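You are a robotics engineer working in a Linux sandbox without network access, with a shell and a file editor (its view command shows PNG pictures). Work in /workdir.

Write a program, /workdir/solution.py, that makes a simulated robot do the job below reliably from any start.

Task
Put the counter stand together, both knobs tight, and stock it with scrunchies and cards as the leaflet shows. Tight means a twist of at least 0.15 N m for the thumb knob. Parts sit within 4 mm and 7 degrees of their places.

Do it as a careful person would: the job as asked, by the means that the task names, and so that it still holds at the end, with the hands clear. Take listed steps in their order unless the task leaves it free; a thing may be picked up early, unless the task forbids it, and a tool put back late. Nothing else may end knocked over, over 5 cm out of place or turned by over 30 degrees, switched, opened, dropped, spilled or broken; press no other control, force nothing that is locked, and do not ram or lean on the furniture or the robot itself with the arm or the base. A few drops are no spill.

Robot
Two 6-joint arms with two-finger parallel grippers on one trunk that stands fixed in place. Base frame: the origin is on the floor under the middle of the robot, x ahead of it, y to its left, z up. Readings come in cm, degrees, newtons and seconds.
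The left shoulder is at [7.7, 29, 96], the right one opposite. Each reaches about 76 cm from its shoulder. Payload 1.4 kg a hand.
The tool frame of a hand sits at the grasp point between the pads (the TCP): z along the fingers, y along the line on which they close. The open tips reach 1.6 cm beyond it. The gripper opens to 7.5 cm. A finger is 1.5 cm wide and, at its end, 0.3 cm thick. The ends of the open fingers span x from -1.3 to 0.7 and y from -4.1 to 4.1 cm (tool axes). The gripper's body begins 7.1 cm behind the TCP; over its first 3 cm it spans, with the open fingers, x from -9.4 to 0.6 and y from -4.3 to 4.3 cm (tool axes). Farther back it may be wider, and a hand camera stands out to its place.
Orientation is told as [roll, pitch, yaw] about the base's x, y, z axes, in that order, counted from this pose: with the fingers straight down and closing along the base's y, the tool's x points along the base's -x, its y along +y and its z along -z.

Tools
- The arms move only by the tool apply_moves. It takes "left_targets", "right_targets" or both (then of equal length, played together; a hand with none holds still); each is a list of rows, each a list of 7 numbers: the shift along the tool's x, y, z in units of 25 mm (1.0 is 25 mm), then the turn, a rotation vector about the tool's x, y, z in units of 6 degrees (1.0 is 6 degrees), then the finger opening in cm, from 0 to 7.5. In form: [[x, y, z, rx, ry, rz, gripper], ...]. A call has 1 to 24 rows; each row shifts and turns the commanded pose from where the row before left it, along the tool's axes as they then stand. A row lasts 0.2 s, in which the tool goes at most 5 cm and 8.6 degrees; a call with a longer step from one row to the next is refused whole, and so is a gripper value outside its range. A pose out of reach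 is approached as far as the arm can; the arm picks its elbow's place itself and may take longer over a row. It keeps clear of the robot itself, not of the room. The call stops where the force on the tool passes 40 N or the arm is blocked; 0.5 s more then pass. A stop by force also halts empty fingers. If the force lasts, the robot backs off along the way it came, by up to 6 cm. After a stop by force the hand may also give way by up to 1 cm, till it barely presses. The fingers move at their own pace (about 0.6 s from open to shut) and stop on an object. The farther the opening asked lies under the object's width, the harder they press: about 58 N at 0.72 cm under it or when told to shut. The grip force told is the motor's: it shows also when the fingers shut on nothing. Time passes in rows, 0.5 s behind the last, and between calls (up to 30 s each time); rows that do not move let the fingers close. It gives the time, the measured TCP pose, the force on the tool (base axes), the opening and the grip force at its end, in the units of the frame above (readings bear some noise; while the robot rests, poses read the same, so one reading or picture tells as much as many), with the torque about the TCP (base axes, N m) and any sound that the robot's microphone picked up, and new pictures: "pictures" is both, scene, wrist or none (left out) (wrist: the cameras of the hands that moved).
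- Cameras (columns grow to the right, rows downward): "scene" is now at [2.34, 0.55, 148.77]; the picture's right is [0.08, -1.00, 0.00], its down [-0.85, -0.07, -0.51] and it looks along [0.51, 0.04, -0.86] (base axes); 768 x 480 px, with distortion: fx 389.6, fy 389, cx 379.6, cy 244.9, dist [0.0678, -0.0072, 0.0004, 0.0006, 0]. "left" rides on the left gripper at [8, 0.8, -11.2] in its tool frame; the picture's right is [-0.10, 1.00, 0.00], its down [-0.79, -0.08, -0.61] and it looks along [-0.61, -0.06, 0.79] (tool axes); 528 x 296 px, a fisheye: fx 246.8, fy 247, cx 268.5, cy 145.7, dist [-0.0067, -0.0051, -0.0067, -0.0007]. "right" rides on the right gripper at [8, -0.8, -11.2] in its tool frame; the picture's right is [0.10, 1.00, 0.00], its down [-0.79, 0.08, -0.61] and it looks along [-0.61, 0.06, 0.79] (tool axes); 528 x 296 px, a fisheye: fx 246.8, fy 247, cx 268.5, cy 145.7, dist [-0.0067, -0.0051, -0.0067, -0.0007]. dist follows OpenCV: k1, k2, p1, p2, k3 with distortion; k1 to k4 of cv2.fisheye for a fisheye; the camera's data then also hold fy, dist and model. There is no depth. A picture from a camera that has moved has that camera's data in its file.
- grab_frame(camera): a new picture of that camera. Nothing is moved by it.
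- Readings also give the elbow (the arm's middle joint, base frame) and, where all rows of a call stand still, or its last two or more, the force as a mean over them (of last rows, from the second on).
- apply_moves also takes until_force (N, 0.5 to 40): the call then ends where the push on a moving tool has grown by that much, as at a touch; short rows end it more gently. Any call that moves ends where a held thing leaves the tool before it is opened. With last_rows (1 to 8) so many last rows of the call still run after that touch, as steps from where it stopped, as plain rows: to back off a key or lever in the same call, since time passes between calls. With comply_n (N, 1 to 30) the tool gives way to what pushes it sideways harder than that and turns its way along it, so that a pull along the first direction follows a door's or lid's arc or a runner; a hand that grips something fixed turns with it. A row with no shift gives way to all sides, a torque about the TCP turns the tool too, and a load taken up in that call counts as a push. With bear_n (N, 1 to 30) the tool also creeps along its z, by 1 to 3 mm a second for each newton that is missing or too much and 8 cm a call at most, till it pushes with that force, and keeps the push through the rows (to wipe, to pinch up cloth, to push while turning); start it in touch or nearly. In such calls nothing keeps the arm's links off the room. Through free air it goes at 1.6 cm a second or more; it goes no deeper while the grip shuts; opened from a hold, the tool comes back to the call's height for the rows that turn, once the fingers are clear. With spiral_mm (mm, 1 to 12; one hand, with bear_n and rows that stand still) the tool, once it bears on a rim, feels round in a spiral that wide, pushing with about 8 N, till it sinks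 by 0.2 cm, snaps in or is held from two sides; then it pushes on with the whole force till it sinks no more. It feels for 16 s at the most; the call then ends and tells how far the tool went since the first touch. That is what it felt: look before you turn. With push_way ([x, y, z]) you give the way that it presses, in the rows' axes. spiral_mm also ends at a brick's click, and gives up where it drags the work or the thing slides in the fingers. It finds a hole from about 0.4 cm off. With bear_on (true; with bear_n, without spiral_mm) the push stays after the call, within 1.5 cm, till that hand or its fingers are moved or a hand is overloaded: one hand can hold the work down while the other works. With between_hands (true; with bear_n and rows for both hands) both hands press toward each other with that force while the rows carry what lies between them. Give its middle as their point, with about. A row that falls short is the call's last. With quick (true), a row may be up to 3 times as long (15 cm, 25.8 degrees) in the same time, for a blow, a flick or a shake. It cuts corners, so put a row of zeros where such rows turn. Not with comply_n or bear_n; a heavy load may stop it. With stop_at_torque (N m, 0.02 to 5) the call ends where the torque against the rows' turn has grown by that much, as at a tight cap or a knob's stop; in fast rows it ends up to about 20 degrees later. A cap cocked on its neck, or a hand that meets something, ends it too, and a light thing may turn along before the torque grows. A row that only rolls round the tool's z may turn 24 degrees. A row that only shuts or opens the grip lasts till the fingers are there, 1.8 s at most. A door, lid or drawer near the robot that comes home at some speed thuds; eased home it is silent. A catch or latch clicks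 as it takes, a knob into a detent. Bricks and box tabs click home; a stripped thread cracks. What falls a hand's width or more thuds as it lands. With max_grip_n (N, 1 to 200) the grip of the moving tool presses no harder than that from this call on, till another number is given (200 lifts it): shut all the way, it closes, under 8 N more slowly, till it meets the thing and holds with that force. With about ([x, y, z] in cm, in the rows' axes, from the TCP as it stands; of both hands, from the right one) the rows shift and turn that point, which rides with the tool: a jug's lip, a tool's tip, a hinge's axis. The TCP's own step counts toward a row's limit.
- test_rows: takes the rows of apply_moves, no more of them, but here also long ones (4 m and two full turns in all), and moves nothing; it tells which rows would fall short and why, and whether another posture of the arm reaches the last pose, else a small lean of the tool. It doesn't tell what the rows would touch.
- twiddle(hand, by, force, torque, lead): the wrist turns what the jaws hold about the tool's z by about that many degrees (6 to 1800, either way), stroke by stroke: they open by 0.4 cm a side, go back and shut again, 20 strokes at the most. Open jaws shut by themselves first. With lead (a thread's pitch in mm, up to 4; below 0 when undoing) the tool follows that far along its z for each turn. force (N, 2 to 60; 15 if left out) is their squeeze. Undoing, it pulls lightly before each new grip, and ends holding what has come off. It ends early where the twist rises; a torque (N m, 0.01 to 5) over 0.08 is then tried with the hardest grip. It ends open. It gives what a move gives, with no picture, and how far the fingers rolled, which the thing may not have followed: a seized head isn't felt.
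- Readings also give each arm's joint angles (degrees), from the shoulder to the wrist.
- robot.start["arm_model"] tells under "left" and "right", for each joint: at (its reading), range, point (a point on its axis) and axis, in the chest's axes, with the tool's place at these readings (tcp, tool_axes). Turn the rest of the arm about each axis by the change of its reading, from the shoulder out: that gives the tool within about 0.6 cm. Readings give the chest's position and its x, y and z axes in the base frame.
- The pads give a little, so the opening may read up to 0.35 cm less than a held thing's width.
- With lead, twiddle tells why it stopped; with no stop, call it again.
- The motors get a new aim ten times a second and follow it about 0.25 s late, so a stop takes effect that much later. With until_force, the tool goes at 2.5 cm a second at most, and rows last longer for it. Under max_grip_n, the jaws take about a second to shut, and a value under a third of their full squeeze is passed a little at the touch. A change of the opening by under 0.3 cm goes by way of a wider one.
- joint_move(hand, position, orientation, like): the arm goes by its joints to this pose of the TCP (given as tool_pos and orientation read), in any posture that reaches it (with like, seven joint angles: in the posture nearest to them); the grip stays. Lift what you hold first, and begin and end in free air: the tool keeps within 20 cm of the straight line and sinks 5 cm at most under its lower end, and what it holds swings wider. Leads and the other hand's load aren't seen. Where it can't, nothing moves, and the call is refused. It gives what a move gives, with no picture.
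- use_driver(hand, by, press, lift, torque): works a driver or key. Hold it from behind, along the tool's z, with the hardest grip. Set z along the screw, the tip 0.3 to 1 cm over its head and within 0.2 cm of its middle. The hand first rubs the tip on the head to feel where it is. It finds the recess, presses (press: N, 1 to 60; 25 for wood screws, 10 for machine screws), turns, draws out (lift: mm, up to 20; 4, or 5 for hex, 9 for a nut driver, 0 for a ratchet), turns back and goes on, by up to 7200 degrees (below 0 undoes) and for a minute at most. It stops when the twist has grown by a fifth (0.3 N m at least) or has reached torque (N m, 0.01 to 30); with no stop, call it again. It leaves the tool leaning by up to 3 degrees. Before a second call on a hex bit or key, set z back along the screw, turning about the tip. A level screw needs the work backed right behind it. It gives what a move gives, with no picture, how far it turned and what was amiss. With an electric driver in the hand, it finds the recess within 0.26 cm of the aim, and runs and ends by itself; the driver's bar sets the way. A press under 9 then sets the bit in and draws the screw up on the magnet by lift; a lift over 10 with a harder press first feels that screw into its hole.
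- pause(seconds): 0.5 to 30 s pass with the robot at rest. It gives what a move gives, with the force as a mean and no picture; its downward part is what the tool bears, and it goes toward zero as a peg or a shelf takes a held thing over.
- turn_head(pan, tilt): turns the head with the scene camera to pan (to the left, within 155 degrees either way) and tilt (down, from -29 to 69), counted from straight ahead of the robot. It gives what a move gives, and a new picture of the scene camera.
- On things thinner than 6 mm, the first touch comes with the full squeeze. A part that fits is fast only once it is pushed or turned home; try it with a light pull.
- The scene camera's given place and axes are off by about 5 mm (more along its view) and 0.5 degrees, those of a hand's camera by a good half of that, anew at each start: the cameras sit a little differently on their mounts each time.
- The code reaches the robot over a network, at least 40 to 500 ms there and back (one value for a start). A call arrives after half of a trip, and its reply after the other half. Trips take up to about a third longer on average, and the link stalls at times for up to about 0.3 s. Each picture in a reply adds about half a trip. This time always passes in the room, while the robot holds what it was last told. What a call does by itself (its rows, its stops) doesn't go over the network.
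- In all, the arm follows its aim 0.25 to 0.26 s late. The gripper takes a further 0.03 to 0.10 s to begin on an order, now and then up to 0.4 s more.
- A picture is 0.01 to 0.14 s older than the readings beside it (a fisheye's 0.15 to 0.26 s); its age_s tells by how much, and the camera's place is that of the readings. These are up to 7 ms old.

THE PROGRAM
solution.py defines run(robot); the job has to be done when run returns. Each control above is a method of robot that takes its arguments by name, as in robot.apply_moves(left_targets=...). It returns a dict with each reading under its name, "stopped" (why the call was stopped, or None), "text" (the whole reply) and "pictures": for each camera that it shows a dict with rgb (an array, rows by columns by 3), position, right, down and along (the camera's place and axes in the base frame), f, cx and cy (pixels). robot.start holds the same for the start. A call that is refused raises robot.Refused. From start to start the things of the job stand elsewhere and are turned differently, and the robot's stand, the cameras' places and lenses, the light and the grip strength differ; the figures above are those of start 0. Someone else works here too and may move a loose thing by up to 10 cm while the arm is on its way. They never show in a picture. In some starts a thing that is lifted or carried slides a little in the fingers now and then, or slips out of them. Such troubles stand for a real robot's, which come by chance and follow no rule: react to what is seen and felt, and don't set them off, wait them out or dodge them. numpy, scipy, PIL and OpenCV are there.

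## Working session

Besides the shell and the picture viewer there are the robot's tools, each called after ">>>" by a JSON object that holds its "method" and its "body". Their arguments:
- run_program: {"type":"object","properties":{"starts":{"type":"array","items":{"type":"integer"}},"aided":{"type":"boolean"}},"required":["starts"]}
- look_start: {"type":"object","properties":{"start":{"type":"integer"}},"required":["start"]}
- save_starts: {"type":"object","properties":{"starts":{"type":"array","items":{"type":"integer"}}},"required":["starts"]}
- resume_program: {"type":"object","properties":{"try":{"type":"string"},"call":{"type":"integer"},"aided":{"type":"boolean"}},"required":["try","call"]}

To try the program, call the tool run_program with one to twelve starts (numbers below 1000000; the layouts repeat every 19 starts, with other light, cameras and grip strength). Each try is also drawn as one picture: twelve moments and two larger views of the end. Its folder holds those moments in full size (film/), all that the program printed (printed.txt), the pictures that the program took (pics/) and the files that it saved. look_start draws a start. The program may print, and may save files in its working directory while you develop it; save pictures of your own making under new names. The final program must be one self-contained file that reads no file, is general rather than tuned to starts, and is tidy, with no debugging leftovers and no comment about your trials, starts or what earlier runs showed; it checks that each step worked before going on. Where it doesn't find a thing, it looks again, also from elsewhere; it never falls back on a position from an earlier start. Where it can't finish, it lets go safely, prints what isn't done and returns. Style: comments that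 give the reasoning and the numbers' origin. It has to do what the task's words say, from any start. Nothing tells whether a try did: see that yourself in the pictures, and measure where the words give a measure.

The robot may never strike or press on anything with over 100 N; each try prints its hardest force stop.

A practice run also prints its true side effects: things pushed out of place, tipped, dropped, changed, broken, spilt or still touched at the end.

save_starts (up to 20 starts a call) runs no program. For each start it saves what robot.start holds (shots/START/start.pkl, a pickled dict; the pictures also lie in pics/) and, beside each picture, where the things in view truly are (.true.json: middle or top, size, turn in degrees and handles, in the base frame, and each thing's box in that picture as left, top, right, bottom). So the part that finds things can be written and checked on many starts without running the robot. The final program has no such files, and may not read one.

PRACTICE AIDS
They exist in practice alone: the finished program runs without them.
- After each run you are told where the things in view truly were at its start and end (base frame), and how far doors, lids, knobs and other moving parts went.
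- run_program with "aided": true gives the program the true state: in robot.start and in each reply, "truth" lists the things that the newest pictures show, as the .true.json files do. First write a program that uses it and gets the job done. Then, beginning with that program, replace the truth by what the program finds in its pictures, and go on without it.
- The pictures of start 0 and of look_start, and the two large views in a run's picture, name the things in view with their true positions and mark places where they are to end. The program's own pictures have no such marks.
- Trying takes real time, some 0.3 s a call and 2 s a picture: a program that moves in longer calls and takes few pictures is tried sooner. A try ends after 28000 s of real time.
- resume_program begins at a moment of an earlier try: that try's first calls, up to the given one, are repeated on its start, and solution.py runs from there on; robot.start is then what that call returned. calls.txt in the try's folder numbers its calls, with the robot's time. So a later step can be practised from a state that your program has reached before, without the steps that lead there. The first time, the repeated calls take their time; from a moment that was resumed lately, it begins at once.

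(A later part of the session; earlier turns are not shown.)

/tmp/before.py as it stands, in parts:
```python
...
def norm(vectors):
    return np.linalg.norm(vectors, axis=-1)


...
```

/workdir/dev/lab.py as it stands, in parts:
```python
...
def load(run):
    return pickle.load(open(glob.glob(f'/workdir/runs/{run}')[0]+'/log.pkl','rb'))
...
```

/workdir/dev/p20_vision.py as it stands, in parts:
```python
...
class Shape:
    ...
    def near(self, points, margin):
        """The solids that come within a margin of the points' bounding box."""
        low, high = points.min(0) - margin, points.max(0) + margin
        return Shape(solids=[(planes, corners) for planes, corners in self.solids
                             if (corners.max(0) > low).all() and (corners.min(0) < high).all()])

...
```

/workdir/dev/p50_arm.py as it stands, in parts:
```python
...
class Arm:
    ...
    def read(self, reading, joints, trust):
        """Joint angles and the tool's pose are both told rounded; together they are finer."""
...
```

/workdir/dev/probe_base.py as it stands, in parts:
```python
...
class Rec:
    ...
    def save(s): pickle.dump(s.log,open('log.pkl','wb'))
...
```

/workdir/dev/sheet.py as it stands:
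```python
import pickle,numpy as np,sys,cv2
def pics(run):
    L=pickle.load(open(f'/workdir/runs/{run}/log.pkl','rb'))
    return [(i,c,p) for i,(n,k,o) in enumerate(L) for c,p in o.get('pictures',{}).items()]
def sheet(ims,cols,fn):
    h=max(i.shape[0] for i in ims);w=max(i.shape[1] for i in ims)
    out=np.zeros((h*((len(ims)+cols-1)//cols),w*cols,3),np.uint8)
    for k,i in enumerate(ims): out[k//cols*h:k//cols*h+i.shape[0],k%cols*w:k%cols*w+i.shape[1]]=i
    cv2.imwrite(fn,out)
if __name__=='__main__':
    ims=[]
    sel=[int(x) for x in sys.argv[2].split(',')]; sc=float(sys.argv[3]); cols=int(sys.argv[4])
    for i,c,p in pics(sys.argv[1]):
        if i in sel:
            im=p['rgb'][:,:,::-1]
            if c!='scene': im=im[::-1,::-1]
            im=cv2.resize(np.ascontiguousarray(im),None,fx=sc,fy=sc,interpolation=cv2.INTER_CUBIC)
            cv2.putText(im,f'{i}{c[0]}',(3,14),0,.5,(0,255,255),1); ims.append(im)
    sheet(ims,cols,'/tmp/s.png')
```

```bash
cd /workdir/dev; cat > t_cap.py <<'E'
import pickle,glob,numpy as np,collections
from scipy.optimize import minimize
D=[]
for f in sorted(glob.glob('/workdir/runs/0[2-6]*/log.pkl')):
    try: L=pickle.load(open(f,'rb'))[0]
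    except Exception: continue
    T=[e[3]['truth'] for e in L if isinstance(e[3],dict) and e[3].get('truth') and 'scene' in e[3].get('pictures',{})]
    if not T: continue
    P=[t for t in T[-1] if 'post' in t['name']]
    for s in T[-1]:
        if s['name']=='stand scrunchie' and P:
            d=min((np.subtract(s['centre'],p['centre'])[:2] for p in P),key=np.linalg.norm)
            if np.linalg.norm(d)<1.5 and s['centre'][2]<80.5: D.append((f.split('/')[-2][:3],*d))
for name,sel in (('before correction',lambda r:r<'045'),('after',lambda r:r>='045')):
    d=np.array([x[1:] for x in D if sel(x[0])]); r=np.linalg.norm(d,axis=1).round(2)
    print(name,len(d),d.mean(0).round(2),sorted(collections.Counter(r.tolist()).items()))
g=np.random.default_rng(0)
for cap in (.3,.33,.36,.4):
    a=g.uniform(0,7,20000); p=g.uniform(0,1,(20000,2)); r=np.linalg.norm((p+cap*np.c_[np.cos(a),np.sin(a)]).round(1)-p.round(1),axis=1).round(2)
    print('ring touching at',cap,[(k,round(v/200)) for k,v in sorted(collections.Counter(r.tolist()).items())])
E
timeout 500 python3 t_cap.py
```

```text
before correction 208 [ 0.17 -0.09] [(0.0, 5), (0.1, 29), (0.14, 30), (0.2, 13), (0.22, 31), (0.28, 7), (0.3, 15), (0.32, 34), (0.36, 28), (0.4, 3), (0.41, 10), (0.42, 1), (0.45, 2)]
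after 346 [ 0.07 -0.  ] [(0.0, 25), (0.1, 70), (0.14, 55), (0.2, 40), (0.22, 64), (0.28, 12), (0.3, 24), (0.32, 28), (0.36, 17), (0.4, 2), (0.41, 5), (0.42, 3), (0.45, 1)]
ring touching at 0.3 [(0.2, 1), (0.22, 10), (0.28, 19), (0.3, 21), (0.32, 36), (0.36, 13), (0.42, 0)]
ring touching at 0.33 [(0.22, 1), (0.28, 11), (0.3, 14), (0.32, 35), (0.36, 27), (0.4, 5), (0.41, 6), (0.42, 1), (0.45, 0)]
ring touching at 0.36 [(0.28, 3), (0.3, 8), (0.32, 21), (0.36, 33), (0.4, 10), (0.41, 16), (0.42, 5), (0.45, 4)]
ring touching at 0.4 [(0.28, 0), (0.3, 0), (0.32, 5), (0.36, 21), (0.4, 16), (0.41, 29), (0.42, 12), (0.45, 15), (0.5, 1)]
```

```bash
cd /workdir/dev; cat > t_meas.py <<'E'
import numpy as np
# plinth, post L, post R, rail, header, four cards (true end positions as told)
T={132:[40.8,2.0,38.7,19.6,39.3,-15.6,40.9,2.0,43.6,2.1,39.2,9.9,39.3,4.6,39.5,-.6,39.7,-5.8],
133:[40.2,-.5,36.8,16.8,40.1,-18.2,40.3,-.4,43.2,-.2,38.2,7.2,38.8,2.1,39.5,-3.1,39.5,-8.4],
134:[40.7,2.6,39.2,20.2,38.7,-15.0,40.9,2.7,43.6,2.6,39.5,10.5,39.4,5.3,39.5,.1,39.4,-5.1],
135:[41.6,2.0,39.8,19.6,39.9,-15.6,41.8,2.0,44.5,2.0,40.1,9.8,40.1,4.6,40.3,-.6,40.5,-5.8],
136:[40.7,2.7,39.4,20.3,38.3,-14.8,40.8,2.7,43.7,2.6,39.6,10.6,39.5,5.4,39.4,.2,39.0,-5.0],
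137:[41.2,1.6,39.9,19.2,39.1,-16.0,41.4,1.5,44.1,1.6,40.0,9.4,39.9,4.1,39.9,-1.0,39.7,-6.2],
138:[41.4,1.6,40.4,19.3,39.0,-15.7,41.5,1.6,44.5,1.4,40.4,9.4,40.1,4.3,39.9,-.8,39.6,-6.0],
139:[39.3,4.5,37.6,22.1,37.5,-13.1,39.4,4.5,42.3,4.5,37.9,12.4,38.2,7.1,37.9,2.0,38.1,-3.2],
140:[41.6,2.4,38.3,19.8,41.3,-15.3,41.7,2.5,44.2,2.7,39.7,10.2,40.3,5.0,40.7,-.1,40.9,-5.3],
141:[39.8,1.9,37.1,19.4,38.8,-15.7,39.8,2.0,42.8,2.0,38.1,9.7,38.2,4.4,38.4,-.7,38.7,-5.9],
142:[39.9,2.9,36.8,20.3,39.4,-14.7,40.0,2.9,42.6,3.1,37.8,10.6,38.2,5.4,38.6,.2,39.3,-4.9],
143:[41.6,3.0,39.2,20.4,40.4,-14.7,41.7,3.0,44.4,3.2,40.2,10.8,40.0,5.6,40.2,.4,40.4,-4.8]}
np.set_printoptions(precision=2,suppress=True,linewidth=200)
for k,v in T.items():
    p=np.reshape(v,(-1,2)); y=p[1]-p[2]; y/=np.linalg.norm(y); A=np.array([[y[1],-y[0]],y])
    q=(p[1:]-p[0])@A.T-[(-1.8,17.6),(-1.8,-17.6),(.1,0),(2.8,0),(-1.2,7.8),(-1.2,2.6),(-1.2,-2.6),(-1.2,-7.8)]
    print(k,np.linalg.norm(q,axis=1),'cards along hook',q[4:,0])
E
python3 t_meas.py; for s in 132 140; do grep -n -i -E "stopped|force on the tool passed" ../runs/061_start$s/calls.txt | cut -c1-260 | head -3; done; grep -l -i -E "thud|crack" ../runs/061_*/calls.txt; grep -n -i -E "thud|crack" ../runs/061_*/calls.txt | cut -c1-200 | head; sed -n 1,5p ../runs/061_start140/calls.txt | cut -c1-300
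```

```text
132 [0.03 0.03 0.   0.05 0.29 0.26 0.15 0.04] cards along hook [-0.27 -0.26 -0.14 -0.03]
133 [0.07 0.04 0.09 0.22 0.09 0.13 0.27 0.24] cards along hook [-0.07  0.05  0.26 -0.24]
134 [0.06 0.06 0.14 0.11 0.14 0.16 0.09 0.08] cards along hook [-0.11 -0.14  0.04  0.01]
135 [0.05 0.05 0.1  0.1  0.28 0.29 0.11 0.08] cards along hook [-0.28 -0.29 -0.11  0.08]
136 [0.07 0.06 0.   0.2  0.16 0.1  0.06 0.26] cards along hook [-0.15 -0.08 -0.02 -0.26]
137 [0.11 0.11 0.14 0.12 0.18 0.2  0.05 0.13] cards along hook [-0.18 -0.16 -0.04 -0.12]
138 [0.1  0.24 0.   0.31 0.12 0.21 0.25 0.32] cards along hook [-0.11 -0.21 -0.2  -0.29]
139 [0.05 0.05 0.   0.2  0.24 0.09 0.22 0.1 ] cards along hook [-0.22  0.09 -0.19  0.02]
140 [0.02 0.01 0.09 0.2  0.14 0.16 0.21 0.24] cards along hook [-0.03  0.13  0.09 -0.15]
141 [0.05 0.09 0.14 0.21 0.14 0.28 0.33 0.28] cards along hook [-0.12 -0.28 -0.32 -0.28]
142 [0.02 0.09 0.01 0.09 0.33 0.31 0.3  0.07] cards along hook [-0.32 -0.31 -0.3   0.02]
143 [0.13 0.05 0.   0.1  0.08 0.31 0.29 0.27] cards along hook [ 0.07 -0.31 -0.29 -0.27]
1 1.1 s joint_move
2 3.9 s apply_moves
3 4.7 s joint_move
4 6.7 s apply_moves
5 7.8 s turn_head
```

```bash
cd /workdir/dev; cat > t_hangs.py <<'E'
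import re,glob,numpy as np,pickle
np.set_printoptions(precision=2,suppress=True,linewidth=200)
S=[];B=[]
for d in sorted(glob.glob('/workdir/runs/0[56][08]_*')+glob.glob('/workdir/runs/049_*')):
    L=pickle.load(open(d+'/log.pkl','rb'))[0]; C={e[0]:e[3] for e in L if isinstance(e[3],dict)}
    T=[o['truth'] for o in C.values() if o.get('truth') and 'scene' in o.get('pictures',{})]
    if not T: continue
    P=sorted((t['centre'] for t in T[-1] if 'post' in t['name']),key=lambda c:-c[1])
    if len(P)<2: continue
    P=np.array(P)[:,:2]; y=P[0]-P[1]; y/=np.linalg.norm(y); x=np.array([y[1],-y[0]])
    for block in open(d+'/debug.txt').read().split('CHECKPOINT'):
        s=[]
        for m in re.finditer(r'hangs \[([^]]*)\] \[\(\[([^]]*)\]',block):
            v=np.array(m.group(1).split(),float); c=np.array(m.group(2).split(','),float)
            s.append((v[0],(c[:2]-P.mean(0))@x-0.6,v[5]))
        if s: S.append((d[-12:],np.array(s))); B+=s
B=np.array(B); B=B[abs(B[:,0]-B[:,1])<.6]; near=B[B[:,0]>-.6]; print('true-seen',(near[:,1]-near[:,0]).mean(),(near[:,1]-near[:,0]).std(),len(near))
F=[s for _,s in S if s[0,0]<-.6 and len(s)>1]
a=np.array([s[1,:2] for s in F]); print('first push',len(a),a.mean(0),a.std(0),np.percentile(a[:,0],[0,5,25,50,75,95,100]))
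a=np.array([s[-1,:2] for s in F]); print('final',a.mean(0),a.std(0),np.percentile(a[:,1],[0,5,25,50,75,95,100]))
for s in F:
    if len(s)>2: print(s[:,0],s[:,2].round())
E
timeout 500 python3 t_hangs.py; for s in 133 140; do ls ../runs/061_start$s/pics | wc -l; done; ls ../runs/061_start140/pics | grep png | tr '\n' ' ' | cut -c1-3500
```

```text
true-seen -0.10605749224105668 0.07811679385770612 309
first push 163 [-0.05 -0.14] [0.13 0.15] [-0.39 -0.26 -0.14 -0.05  0.04  0.14  0.26]
final [-0.04 -0.13] [0.11 0.13] [-0.46 -0.36 -0.22 -0.12 -0.04  0.09  0.17]
[-1.23 -0.26 -0.01] [-0.  0. -0.]
[-1.11 -0.36 -0.  ] [-0. -1. -0.]
[-1.05 -0.39 -0.21] [ 0. -0. -0.]
[-1.13 -0.3  -0.31 -0.26] [ 0. -0. -0. -0.]
[-1.08 -0.25 -0.16] [ 1. -0. -1.]
[-1.2  -0.27 -0.06] [-0. -1.  0.]
[-1.1  -0.26 -0.09] [-0. -1. -1.]
[-1.26 -0.37  0.07] [13. -0. -0.]
[-1.12 -0.26 -0.11] [-0. -1. -1.]
[-1.12 -0.28 -0.26 -0.12] [ 0. -1. -1. -0.]
[-1.13 -0.26 -0.08] [-0. -0.  0.]
456
440
000_left.png 000_right.png 000_scene.png 006_scene.png 009_left.png 011_left.png 014_left.png 016_left.png 020_right.png 023_right.png 026_right.png 028_right.png 031_scene.png 034_left.png 037_left.png 048_left.png 049_right.png 051_left.png 052_right.png 063_left.png 064_right.png 068_left.png 069_right.png 073_right.png 077_right.png 080_right.png 090_right.png 091_left.png 094_right.png 095_left.png 1005_scene.png 1007_right.png 1010_right.png 1017_right.png 1021_right.png 1024_right.png 1031_right.png 1032_left.png 1034_right.png 1035_left.png 103_right.png 104_left.png 1050_right.png 1051_left.png 1054_right.png 1055_left.png 1059_scene.png 1061_right.png 1064_right.png 1071_right.png 1073_right.png 1076_right.png 1082_right.png 1084_right.png 1089_right.png 108_right.png 1094_right.png 109_left.png 1100_right.png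 1104_right.png 1107_right.png 1114_right.png 1116_right.png 1119_right.png 1124_right.png 1130_right.png 1133_right.png 1136_right.png 1139_right.png 1145_right.png 1147_right.png 114_scene.png 1151_right.png 1156_right.png 1163_right.png 1166_right.png 116_left.png 1170_right.png 1173_right.png 1178_right.png 1180_right.png 1183_right.png 1188_right.png 1194_right.png 1197_right.png 1199_scene.png 120_left.png 129_left.png 130_right.png 133_left.png 134_right.png 143_left.png 144_right.png 147_left.png 148_right.png 156_left.png 159_left.png 164_left.png 171_left.png 176_right.png 179_right.png 188_right.png 189_left.png 191_right.png 192_left.png 200_right.png 201_left.png 204_right.png 205_left.png 211_scene.png 213_right.png 217_right.png 224_right.png 231_right.png 234_right.png 237_right.png 244_right.png 250_right.png 251_scene.png 253_left.png 255_left.png 260_left.png 264_left.png 267_right.png 271_right.png 284_left.png 285_right.png 288_left.png 292_left.png 297_left.png 300_left.png 304_left.png 307_left.png 310_left.png 319_left.png 323_left.png 327_left.png 330_left.png 333_left.png 340_left.png 342_left.png 346_left.png 348_left.png 351_left.png 358_left.png 360_left.png 364_left.png 368_left.png 371_left.png 377_left.png 379_left.png 383_left.png 385_left.png 389_left.png 397_left.png 399_left.png 403_left.png 406_scene.png 408_right.png 412_right.png 420_right.png 421_left.png 431_right.png 432_left.png 436_right.png 437_left.png 440_right.png 441_left.png 446_scene.png 449_left.png 452_left.png 457_left.png 461_left.png 462_right.png 464_left.png 471_left.png 473_left.png 481_left.png 484_left.png 657_right.png 660_right.png 667_right.png 671_right.png 672_left.png 675_right.png 682_right.png 684_right.png 688_right.png 689_right.png 699_right.png 701_right.png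 705_right.png 706_right.png 717_right.png 719_right.png 723_right.png 724_right.png 737_right.png 739_right.png 743_right.png 744_right.png 751_right.png 753_right.png 757_scene.png 759_right.png 765_right.png 766_scene.png 769_right.png 771_right.png 773_right.png 776_right.png 781_right.png 785_right.png 786_left.png 788_right.png 801_right.png 803_right.png 811_right.png 814_right.png 817_right.png 
```

```bash
cd /workdir/dev; grep -l -i "leaflet" *.py | head -20; sed -n '/def card_shape/,/^$/p' p30_parts.py; sed -n 1,6p p30_parts.py; sed -n 43,56p p30_parts.py; ls -d ../runs/00[0-9]_* ; ls /workdir /workdir/dev/cache | head -60; python3 - <<'E'
import pickle
L=pickle.load(open('/workdir/runs/060_start217/log.pkl','rb'))[0]
for e in L[::-1]:
    if isinstance(e[3],dict) and e[3].get('truth'):
        for t in e[3]['truth']:
            if 'scrunchie' not in t['name']: print(t)
        break
E
```

```text
p10_geom.py
p30_parts.py
p40_world.py
p80_job.py
t_129.py
t_shots.py
def card_shape(colour):
    face = mark("any", ring(0.5, 0.1) + (CARD_HOLE, 0, 0)) + mark("any", rectangle((0.3, 5.5), (-1.95, 1.95), 0.1))
    return box(colour, (-0.1, 0.1), (-2.2, 2.2), (0, CARD_HEIGHT)) + face.placed(FRONT)

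# ---------------------------------------------------------------- the kit
# Sizes are measured on pictures of the parts. A part's origin is the middle of its
# underside as it stands in the finished stand, x to the back, y to the left, z up.

TABLE = 74.0
PLINTH_TOP, SOCKET_DEPTH = 2.6, 1.8
def rail_shape(colour):
    shape = box(colour, (-1.19, 1.19), (-13.08, 13.08), (0, RAIL_TOP))
    x, y, _ = shape.pieces[:, 0].T
    bare = (x > -1) | (abs(y[:, None] - list(HOOKS.values())).min(1) > 1.4)  # edges that no label covers
    shape = Shape(shape.pieces[bare], shape.colours[bare], shape.solids)
    shape += box(colour, (-0.6, 0.6), (-7.3, 7.3), (1, RIDGE_TOP))
    for side in (-1, 1):
        shape += mark("dark", ring(0.35, RAIL_TOP, 12) + (0, side * SQUARE_SOCKET[1], 0))
    for label, y in HOOKS.items():
        shape += mark(label, rectangle((-1.25, -0.78), (y - 1.39, y + 1.39), RAIL_TOP))
        shape += mark(label, rectangle((0.2, RAIL_TOP), (y - 1.39, y + 1.39), 1.25)).placed(FRONT)
        shape += box(None, (HOOK_TIP, -1.2), (y - 0.2, y + 0.2), (HOOK_HEIGHT - 0.2, HOOK_HEIGHT + 0.2))
    return shape

../runs/002_start7
../runs/003_start13
../runs/003_start5
../runs/003_start8
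../runs/004_start11
../runs/004_start18
../runs/004_start2
../runs/004_start4
../runs/005_start0
../runs/005_start1
../runs/005_start3
../runs/005_start6
../runs/006_start0
../runs/006_start10
../runs/006_start12
../runs/006_start3
../runs/006_start6
../runs/006_start9
../runs/007_start3
../runs/007_start6
../runs/008_start3
../runs/009_start3
/workdir:
dev
pics
runs
shots
solution.py
start0

/workdir/dev/cache:
ends.pkl
ext.npy
j_049_start89_0126_upright.png
j_049_start89_0129_upright.png
j_049_start89_0138_upright.png
j_049_start89_0141_upright.png
j_049_start89_0149_upright.png
patch.log
stray.log
stray_045_start54.pkl
stray_045_start55.pkl
stray_045_start56.pkl
stray_045_start57.pkl
stray_045_start58.pkl
stray_045_start59.pkl
stray_045_start60.pkl
stray_045_start61.pkl
stray_045_start62.pkl
stray_045_start63.pkl
stray_045_start64.pkl
stray_045_start65.pkl
stray_046_start66.pkl
stray_046_start67.pkl
stray_046_start68.pkl
stray_046_start69.pkl
stray_046_start70.pkl
stray_046_start71.pkl
stray_046_start72.pkl
stray_046_start73.pkl
stray_046_start74.pkl
stray_046_start75.pkl
stray_046_start76.pkl
stray_046_start77.pkl
{'name': 'stand plinth', 'centre': [39.8, 1.9, 75.3], 'size': [42.0, 11.0, 2.6], 'yaw': -86.0, 'tilt': 0, 'foot_top_z': [74.0, 76.6]}
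{'name': 'stand upright', 'centre': [41.9, 13.5, 83.4], 'size': [1.6, 1.6, 17.2], 'yaw': 1.0, 'tilt': 0, 'foot_top_z': [74.8, 92.0]}
{'name': 'stand upright', 'centre': [43.3, -9.4, 83.4], 'size': [1.6, 1.6, 17.2], 'yaw': -89.0, 'tilt': 0, 'foot_top_z': [74.8, 92.0]}
{'name': 'hook rail', 'centre': [40.0, 1.9, 90.9], 'size': [26.2, 7.8, 2.7], 'yaw': -86.0, 'tilt': 0, 'foot_top_z': [89.6, 92.3]}
{'name': 'header card', 'centre': [42.8, 2.0, 94.2], 'size': [14.0, 0.2, 6.0], 'yaw': -86.0, 'tilt': 3, 'foot_top_z': [91.2, 97.2]}
{'name': 'hang card', 'centre': [38.0, 9.7, 87.9], 'size': [4.4, 0.8, 8.5], 'yaw': -87.0, 'tilt': 1, 'foot_top_z': [83.6, 92.2]}
{'name': 'hang card', 'centre': [38.3, 4.5, 87.9], 'size': [4.4, 0.8, 8.5], 'yaw': -86.0, 'tilt': 3, 'foot_top_z': [83.6, 92.3]}
{'name': 'hang card', 'centre': [38.7, -0.7, 87.9], 'size': [4.4, 0.8, 8.5], 'yaw': -86.0, 'tilt': 1, 'foot_top_z': [83.7, 92.2]}
{'name': 'hang card', 'centre': [39.2, -5.9, 87.9], 'size': [4.4, 0.8, 8.5], 'yaw': -86.0, 'tilt': 0, 'foot_top_z': [83.7, 92.2]}
```

```bash
cd /workdir; ls pics | head -40; grep -n "CARD_SLOTS =" dev/p30_parts.py; cd dev; python3 - <<'E'
import glob,json,numpy as np,cv2
from sheet import sheet
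# hand pictures that look at the leaflet from nearest
C=[]
for f in glob.glob('/workdir/runs/00[2-9]_*/pics/*.json')+glob.glob('/workdir/runs/01[0-3]_*/pics/*.json')+glob.glob('/workdir/runs/001*/pics/*.json'):
    if 'true' in f or 'scene' in f: continue
    j=json.load(open(f)); p,a=np.array(j['position']),np.array(j['along'])
    if a[0]>.5: C.append((p[0],f,p.round(),a.round(2)))
C.sort(key=lambda c:-c[0])
for c in C[:12]: print(c[1:])
E
```

```text
21:CARD_SLOTS = [shift(x, y, 0.6) @ turn(EY, 3) for x in (-7.75, -1.15) for y in (-4.2, 4.2)]
('/workdir/runs/003_start13/pics/038_right.json', array([ 51., -20., 100.]), array([ 0.93,  0.29, -0.23]))
('/workdir/runs/007_start3/pics/127_left.json', array([49., 15., 77.]), array([ 0.82, -0.14,  0.56]))
('/workdir/runs/003_start5/pics/016_left.json', array([49., 18., 98.]), array([ 0.93, -0.31, -0.2 ]))
('/workdir/runs/003_start13/pics/014_left.json', array([49., 25., 96.]), array([ 0.63, -0.43, -0.65]))
('/workdir/runs/003_start13/pics/015_left.json', array([49., 25., 96.]), array([ 0.6 , -0.42, -0.68]))
('/workdir/runs/003_start13/pics/016_left.json', array([48., 25., 96.]), array([ 0.6 , -0.42, -0.68]))
('/workdir/runs/011_start3/pics/146_left.json', array([48., 15., 85.]), array([ 0.93, -0.23,  0.28]))
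('/workdir/runs/011_start3/pics/170_left.json', array([48., 16., 84.]), array([ 0.92, -0.23,  0.31]))
('/workdir/runs/011_start3/pics/183_left.json', array([47., 15., 83.]), array([ 0.92, -0.24,  0.31]))
('/workdir/runs/011_start3/pics/196_left.json', array([47., 16., 83.]), array([ 0.91, -0.24,  0.34]))
('/workdir/runs/011_start3/pics/132_left.json', array([47., 15., 85.]), array([ 0.93, -0.23,  0.28]))
('/workdir/runs/011_start3/pics/208_left.json', array([47., 15., 83.]), array([ 0.91, -0.24,  0.35]))
```

```bash
cd /workdir; ls runs | head -5; ls runs/002_start7/pics | grep png | tr '\n' ' '; cd dev; python3 - <<'E'
import glob,cv2
from sheet import sheet
F=sorted(glob.glob('/workdir/runs/002_start7/pics/*_[lr]*.png'))[:24]
ims=[]
for f in F:
    im=cv2.resize(cv2.imread(f)[::-1,::-1],None,fx=.7,fy=.7); cv2.putText(im,f.split('/')[-1],(3,14),0,.5,(0,255,255),1); ims.append(im)
sheet(ims,4,'/tmp/s.png')
E
```

```text
002_start7
003_start13
003_start5
003_start8
004_start11
000_left.png 000_right.png 000_scene.png 063_scene.png 064_left.png # notes (dev)
```

View /tmp/s.png

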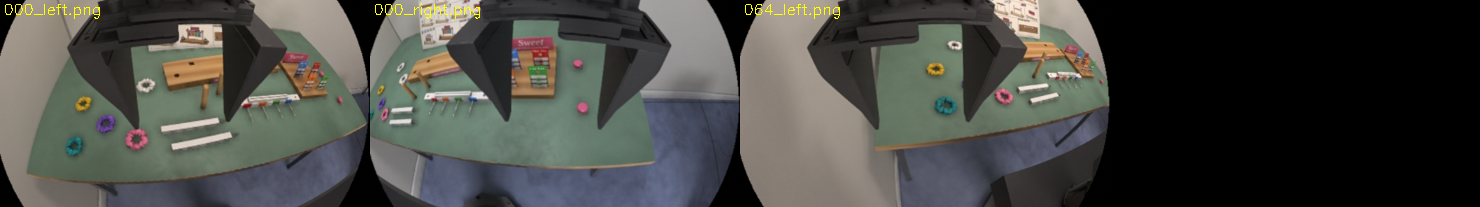

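```bash
cd /workdir/dev; python3 - <<'E'
import glob,cv2,json,numpy as np
from sheet import sheet
C=[]
for f in glob.glob('/workdir/runs/00[3-6]_*/pics/*.json'):
    if 'true' in f or 'scene' in f: continue
    j=json.load(open(f)); p,a=np.array(j['position']),np.array(j['along'])
    if a[0]>.55 and p[0]>40: C.append((p[0],f[:-5]+'.png'))
C.sort(reverse=True)
F=[c[1] for c in C[:10]]+['/workdir/runs/011_start3/pics/146_left.png']
ims=[]
for f in F:
    im=cv2.imread(f)[::-1,::-1].copy(); cv2.putText(im,f[14:],(3,14),0,.5,(0,255,255),1); ims.append(im)
sheet(ims,3,'/tmp/s.png')
E
ls /workdir/pics /workdir/dev/cache | grep -v stray | head -40
```

```text
/workdir/dev/cache:
ends.pkl
ext.npy
j_049_start89_0126_upright.png
j_049_start89_0129_upright.png
j_049_start89_0138_upright.png
j_049_start89_0141_upright.png
j_049_start89_0149_upright.png
patch.log

/workdir/pics:
```

View /tmp/s.png

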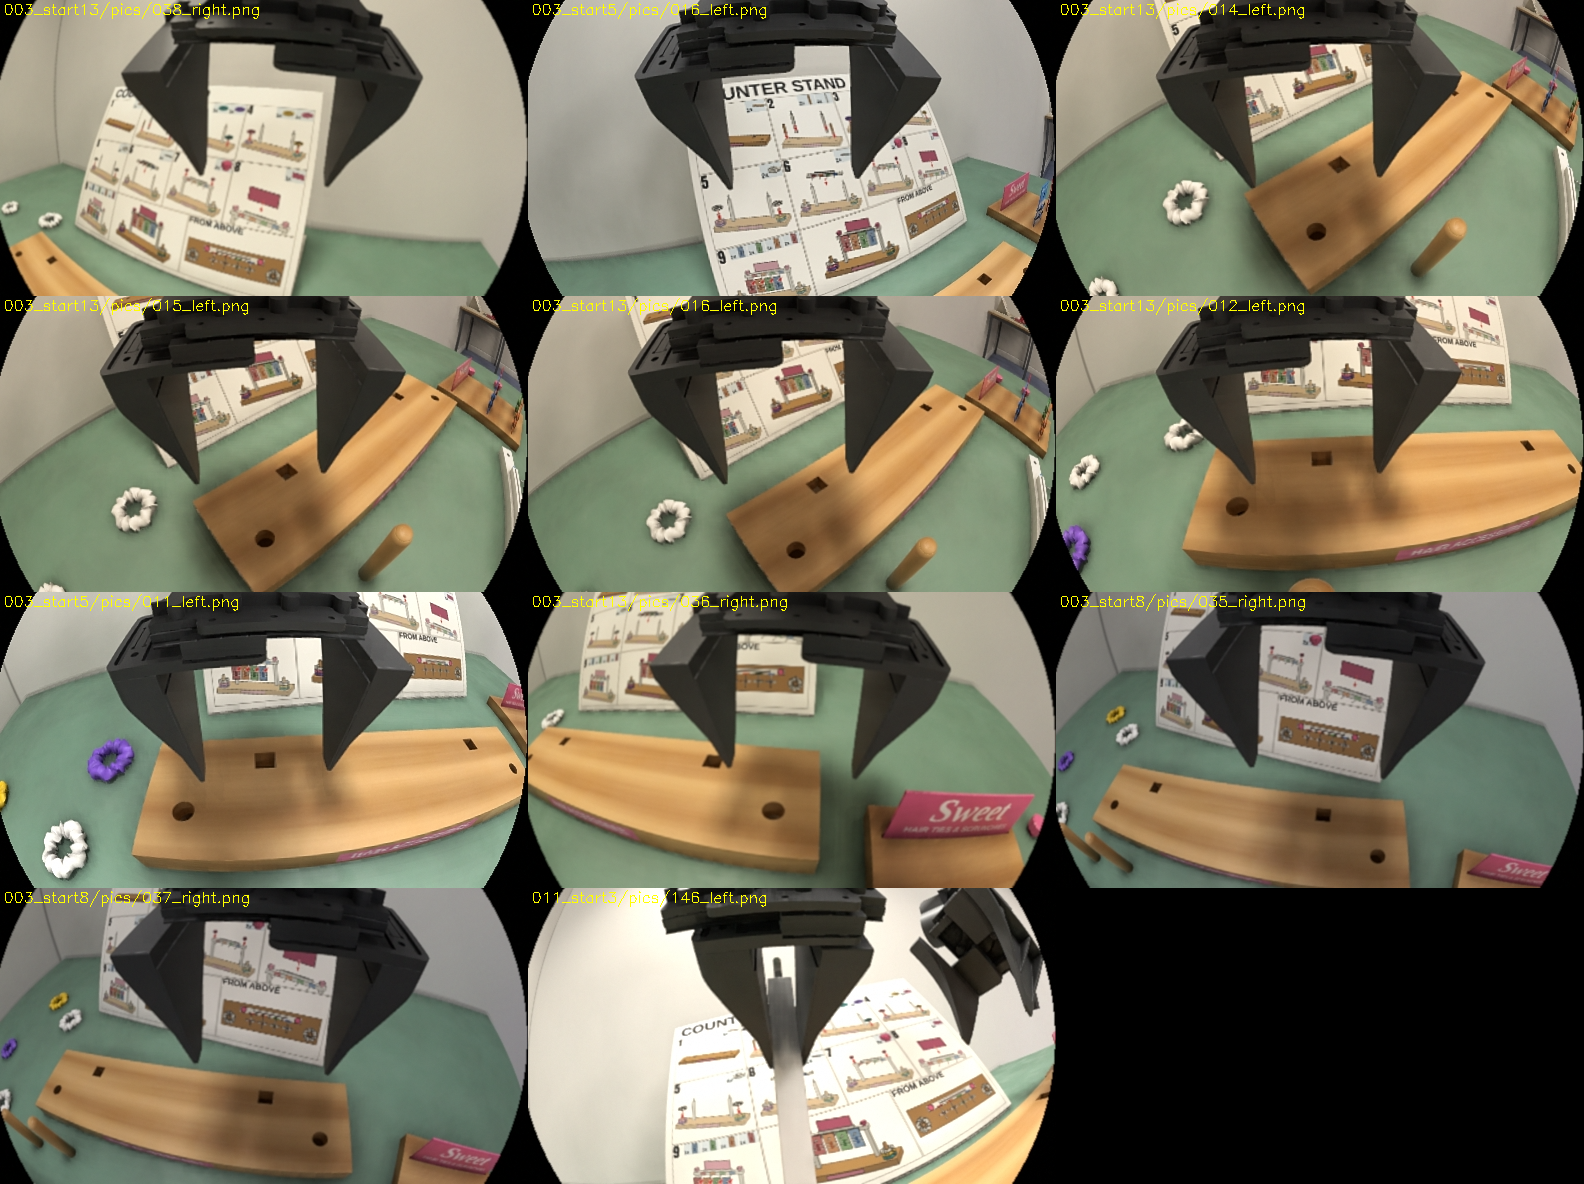

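```bash
cd /workdir/dev; cat > t_plan.py <<'E'
import glob,cv2,json,numpy as np,time
t0=time.time(); C=[]
for f in glob.glob('/workdir/runs/0*/pics/[01][0-9][0-9]_[lr]*.json'):
    if 'true' in f: continue
    j=json.load(open(f)); p,a=np.array(j['position']),np.array(j['along'])
    if a[0]>.55 and p[0]>38 and p[1]<8: C.append((p[0],f,j))
C.sort(key=lambda c:-c[0]); print(len(C),time.time()-t0)
S=20; W,H=46*S,15*S; dst=np.float32([[2,2],[44,2],[44,13],[2,13]])*S; out=[]
for _,f,j in C[:1500]:
    im=cv2.imread(f[:-5]+'.png'); K=np.array([[j['f'],0,j['cx']],[0,j['fy'],j['cy']],[0,0,1]]); P=np.array([[500,0,600],[0,500,350],[0,0,1.]])
    u=cv2.fisheye.undistortImage(im,K,np.array(j['dist']),Knew=P,new_size=(1200,700))[::-1,::-1].copy()
    b,g,r=cv2.split(u.astype(np.float32)+1); m=((r/b>1.5)&(r/g>1.15)&(r>60)).astype(np.uint8)
    for c in cv2.findContours(m,cv2.RETR_EXTERNAL,cv2.CHAIN_APPROX_NONE)[0]:
        h=cv2.convexHull(c); A=cv2.contourArea(h)
        if A<9000 or A>80000: continue
        q=cv2.approxPolyDP(h,8,True)[:,0]
        if len(q)!=4: continue
        q=q[np.argsort(q[:,0])]; l,r_=sorted(q[:2].tolist(),key=lambda p:p[1]),sorted(q[2:].tolist(),key=lambda p:p[1])
        w=cv2.warpPerspective(u,cv2.getPerspectiveTransform(np.float32([l[0],r_[0],r_[1],l[1]]),dst),(W,H),flags=cv2.INTER_CUBIC)
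        rim=np.r_[w[-25:-15,40:-40].reshape(-1,3),w[40:-40,15:25].reshape(-1,3)].astype(float)
        if np.percentile(rim.min(1),5)>140: out.append((A,w))
    if time.time()-t0>150: break
out.sort(key=lambda o:-o[0]); print(len(out),[int(o[0]) for o in out[:10]])
G=lambda w:cv2.cvtColor(w,cv2.COLOR_BGR2GRAY).astype(np.float32)
ref=np.median([o[1] for o in out[:30]],0).astype(np.uint8)
for it in range(2):
    acc=[]
    for _,w in out[:30]:
        try: cc,M=cv2.findTransformECC(G(ref),G(w),np.eye(3,dtype=np.float32),cv2.MOTION_HOMOGRAPHY,(3,30,1e-5),None,5)
        except cv2.error: continue
        if cc>.95: acc.append(cv2.warpPerspective(w,M,(W,H),flags=cv2.INTER_CUBIC|cv2.WARP_INVERSE_MAP,borderMode=cv2.BORDER_REPLICATE))
    ref=np.mean(acc,0).astype(np.uint8); print(len(acc))
a=np.mean(acc,0); np.save('/tmp/plan.npy',a); a=(a+1.5*(a-cv2.GaussianBlur(a,(0,0),6))).clip(0,255).astype(np.uint8)
cv2.imwrite('/tmp/s.png',cv2.resize(a,None,fx=1.7,fy=1.7))
E
timeout 400 python3 t_plan.py
```

```text
1245 5.828614950180054
105 [27427, 27149, 26615, 26144, 25714, 25467, 25317, 25244, 24957, 24643]
27
27
```

View /tmp/s.png

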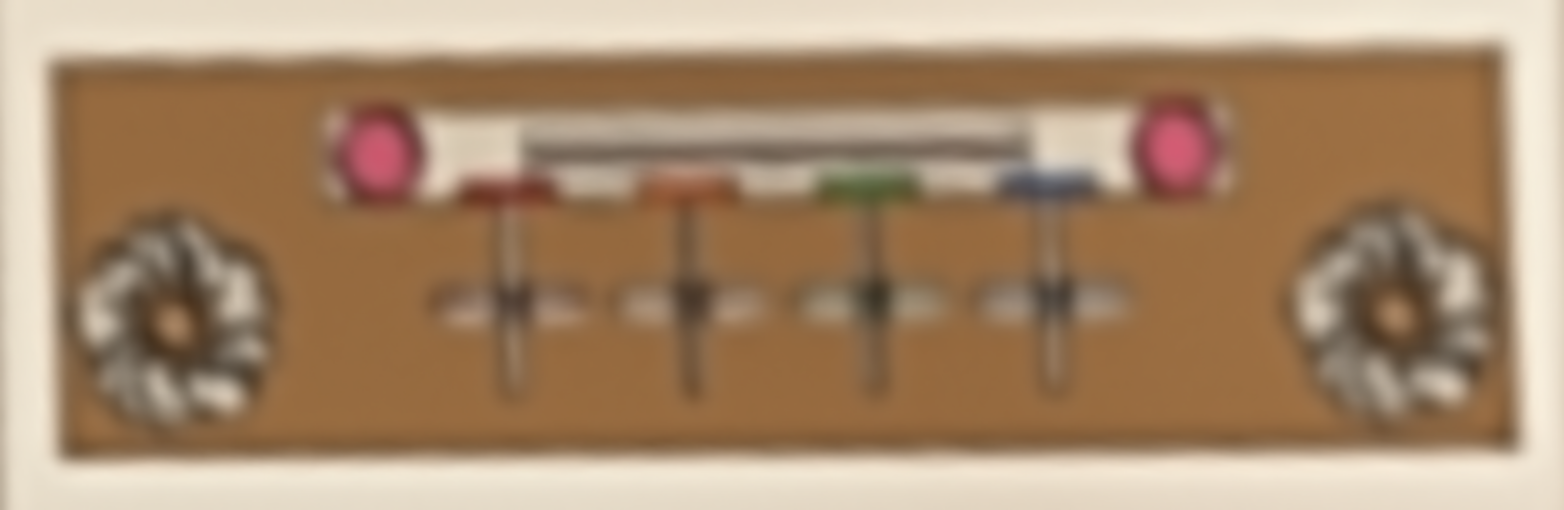

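```bash
cd /workdir/dev; python3 - <<'E'
import numpy as np,cv2
a=np.load('/tmp/plan.npy'); k=1/1.7
def sym(x,y,hx,hy):
    """centre of up-down mirror symmetry"""
    best=[]
    for c in np.arange(y*k-8,y*k+8,.1):
        p=cv2.getRectSubPix(a.astype(np.float32),(int(2*hx*k)+1,int(2*hy*k)+1),(x*k,float(c))); best.append((((p-p[::-1])**2).mean(),c))
    return min(best)[1]
kn=[sym(380,155,35,45),sym(1178,149,35,45)]; po=[sym(172,322,16,24),sym(1393,314,16,24)]
for x in (510,690,873,1052):
    K=np.interp(x,(380,1178),kn); P=np.interp(x,(172,1393),po)
    print(x,[round((sym(x+d,302,18,30)-K)/(P-K)*4.6,2) for d in (-42,0,42)])
E
```

```text
510 [np.float64(4.45), np.float64(4.04), np.float64(4.42)]
690 [np.float64(4.29), np.float64(3.99), np.float64(4.33)]
873 [np.float64(4.31), np.float64(4.0), np.float64(4.26)]
1052 [np.float64(4.3), np.float64(4.07), np.float64(4.27)]
```

```bash
cd /workdir/dev; python3 - <<'E'
import glob,cv2
from sheet import sheet
ims=[]
for f in sorted(glob.glob('/workdir/runs/061_start140/pics/*.png'),key=lambda f:int(f.split('/')[-1].split('_')[0])):
    n=int(f.split('/')[-1].split('_')[0])
    if 657<=n<=812 and 'scene' not in f:
        im=cv2.imread(f)[::-1,::-1][90:290,130:430].copy(); cv2.putText(im,f.split('/')[-1],(3,14),0,.5,(0,255,255),1); ims.append(im)
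sheet(ims,6,'/tmp/s.png')
E
```

```text
(no output)
```

View /tmp/s.png

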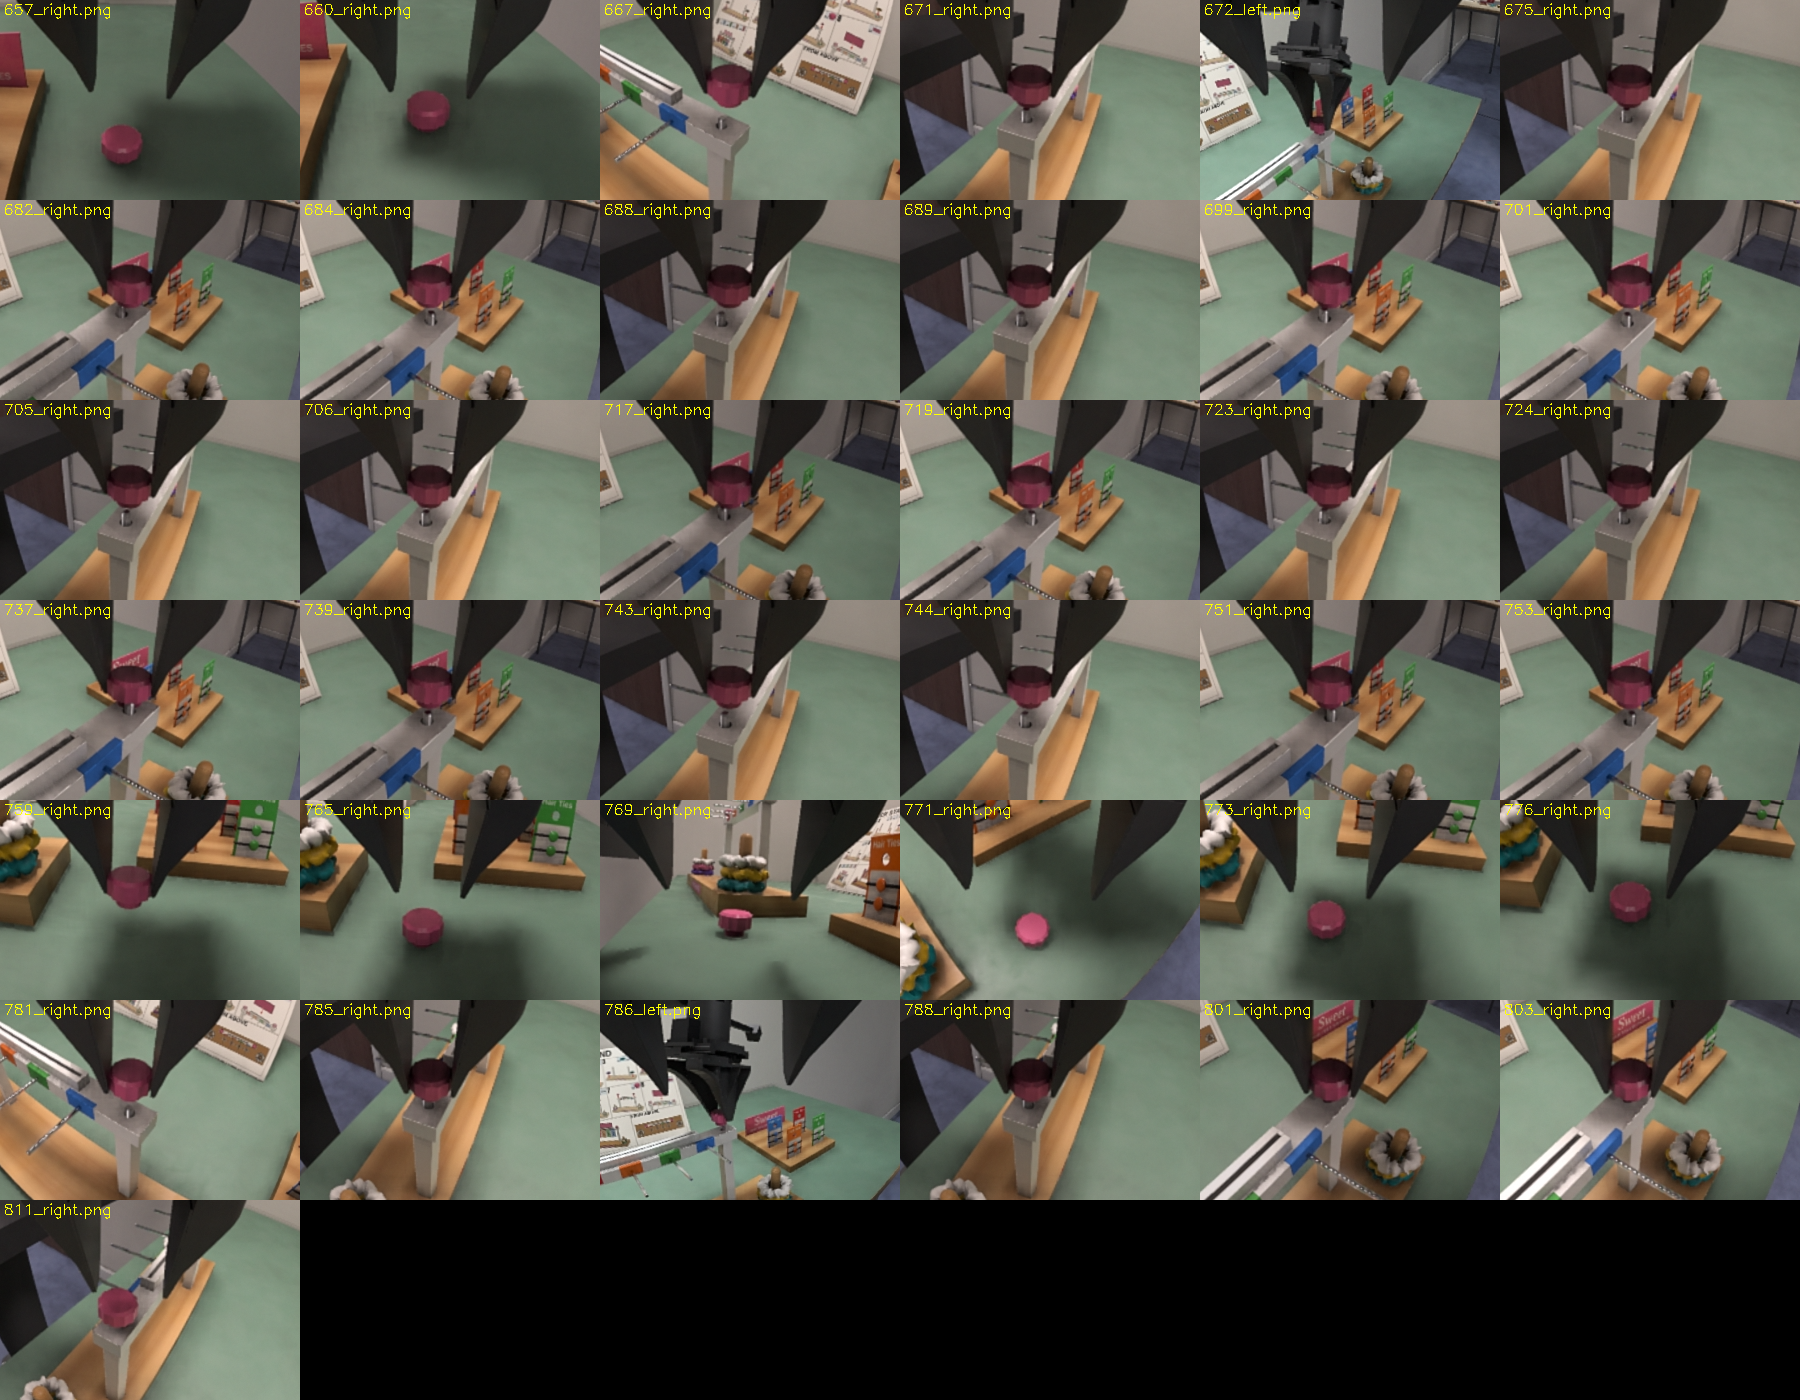

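```bash
cd /workdir/dev; python3 - <<'E'
s=open('t_plan.py').read()
s=s.replace("/[01][0-9][0-9]_[lr]*.json","/[0-4][0-9][0-9]_[lr]*.json").replace("a[0]>.55 and p[0]>38 and p[1]<8","a[0]>.3 and p[0]>40 and p[1]<14").replace("C[:1500]","C[:4000]")
s=s[:s.index("for it in range(2)")]+'''
al=[]
for A,w in out[:250]:
    try: cc,M=cv2.findTransformECC(G(np.load('/tmp/plan.npy').astype(np.uint8)),G(w),np.eye(3,dtype=np.float32),cv2.MOTION_HOMOGRAPHY,(3,25,1e-5),None,5)
    except cv2.error: continue
    if cc>.96:
        w=cv2.warpPerspective(w,M,(W,H),flags=cv2.INTER_CUBIC|cv2.WARP_INVERSE_MAP,borderMode=cv2.BORDER_REPLICATE); g=G(w)[55:240,190:730]
        al.append(((cv2.GaussianBlur(g,(0,0),2)-cv2.GaussianBlur(g,(0,0),5)).std()/g.std(),w))
al.sort(key=lambda o:-o[0]); print(len(al),[round(float(o[0]),2) for o in al[::8]])
a=np.mean([o[1] for o in al[:12]],0); np.save('/tmp/plan2.npy',a)
e=a.copy()
for _ in range(40): e*=cv2.GaussianBlur(a/cv2.GaussianBlur(e,(0,0),4),(0,0),4)
cv2.imwrite('/tmp/s.png',cv2.resize(np.vstack([al[0][1],a,e]).clip(0,255).astype(np.uint8),None,fx=1.5,fy=1.5))
'''
open('t_plan2.py','w').write(s)
E
timeout 500 python3 t_plan2.py
```

```text
2058 7.224247694015503
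166 [54116, 48373, 46097, 39160, 30750, 27427, 27149, 26615, 26144, 25714]
104 [0.23, 0.2, 0.18, 0.16, 0.15, 0.14, 0.14, 0.13, 0.12, 0.11, 0.11, 0.1, 0.08]
```

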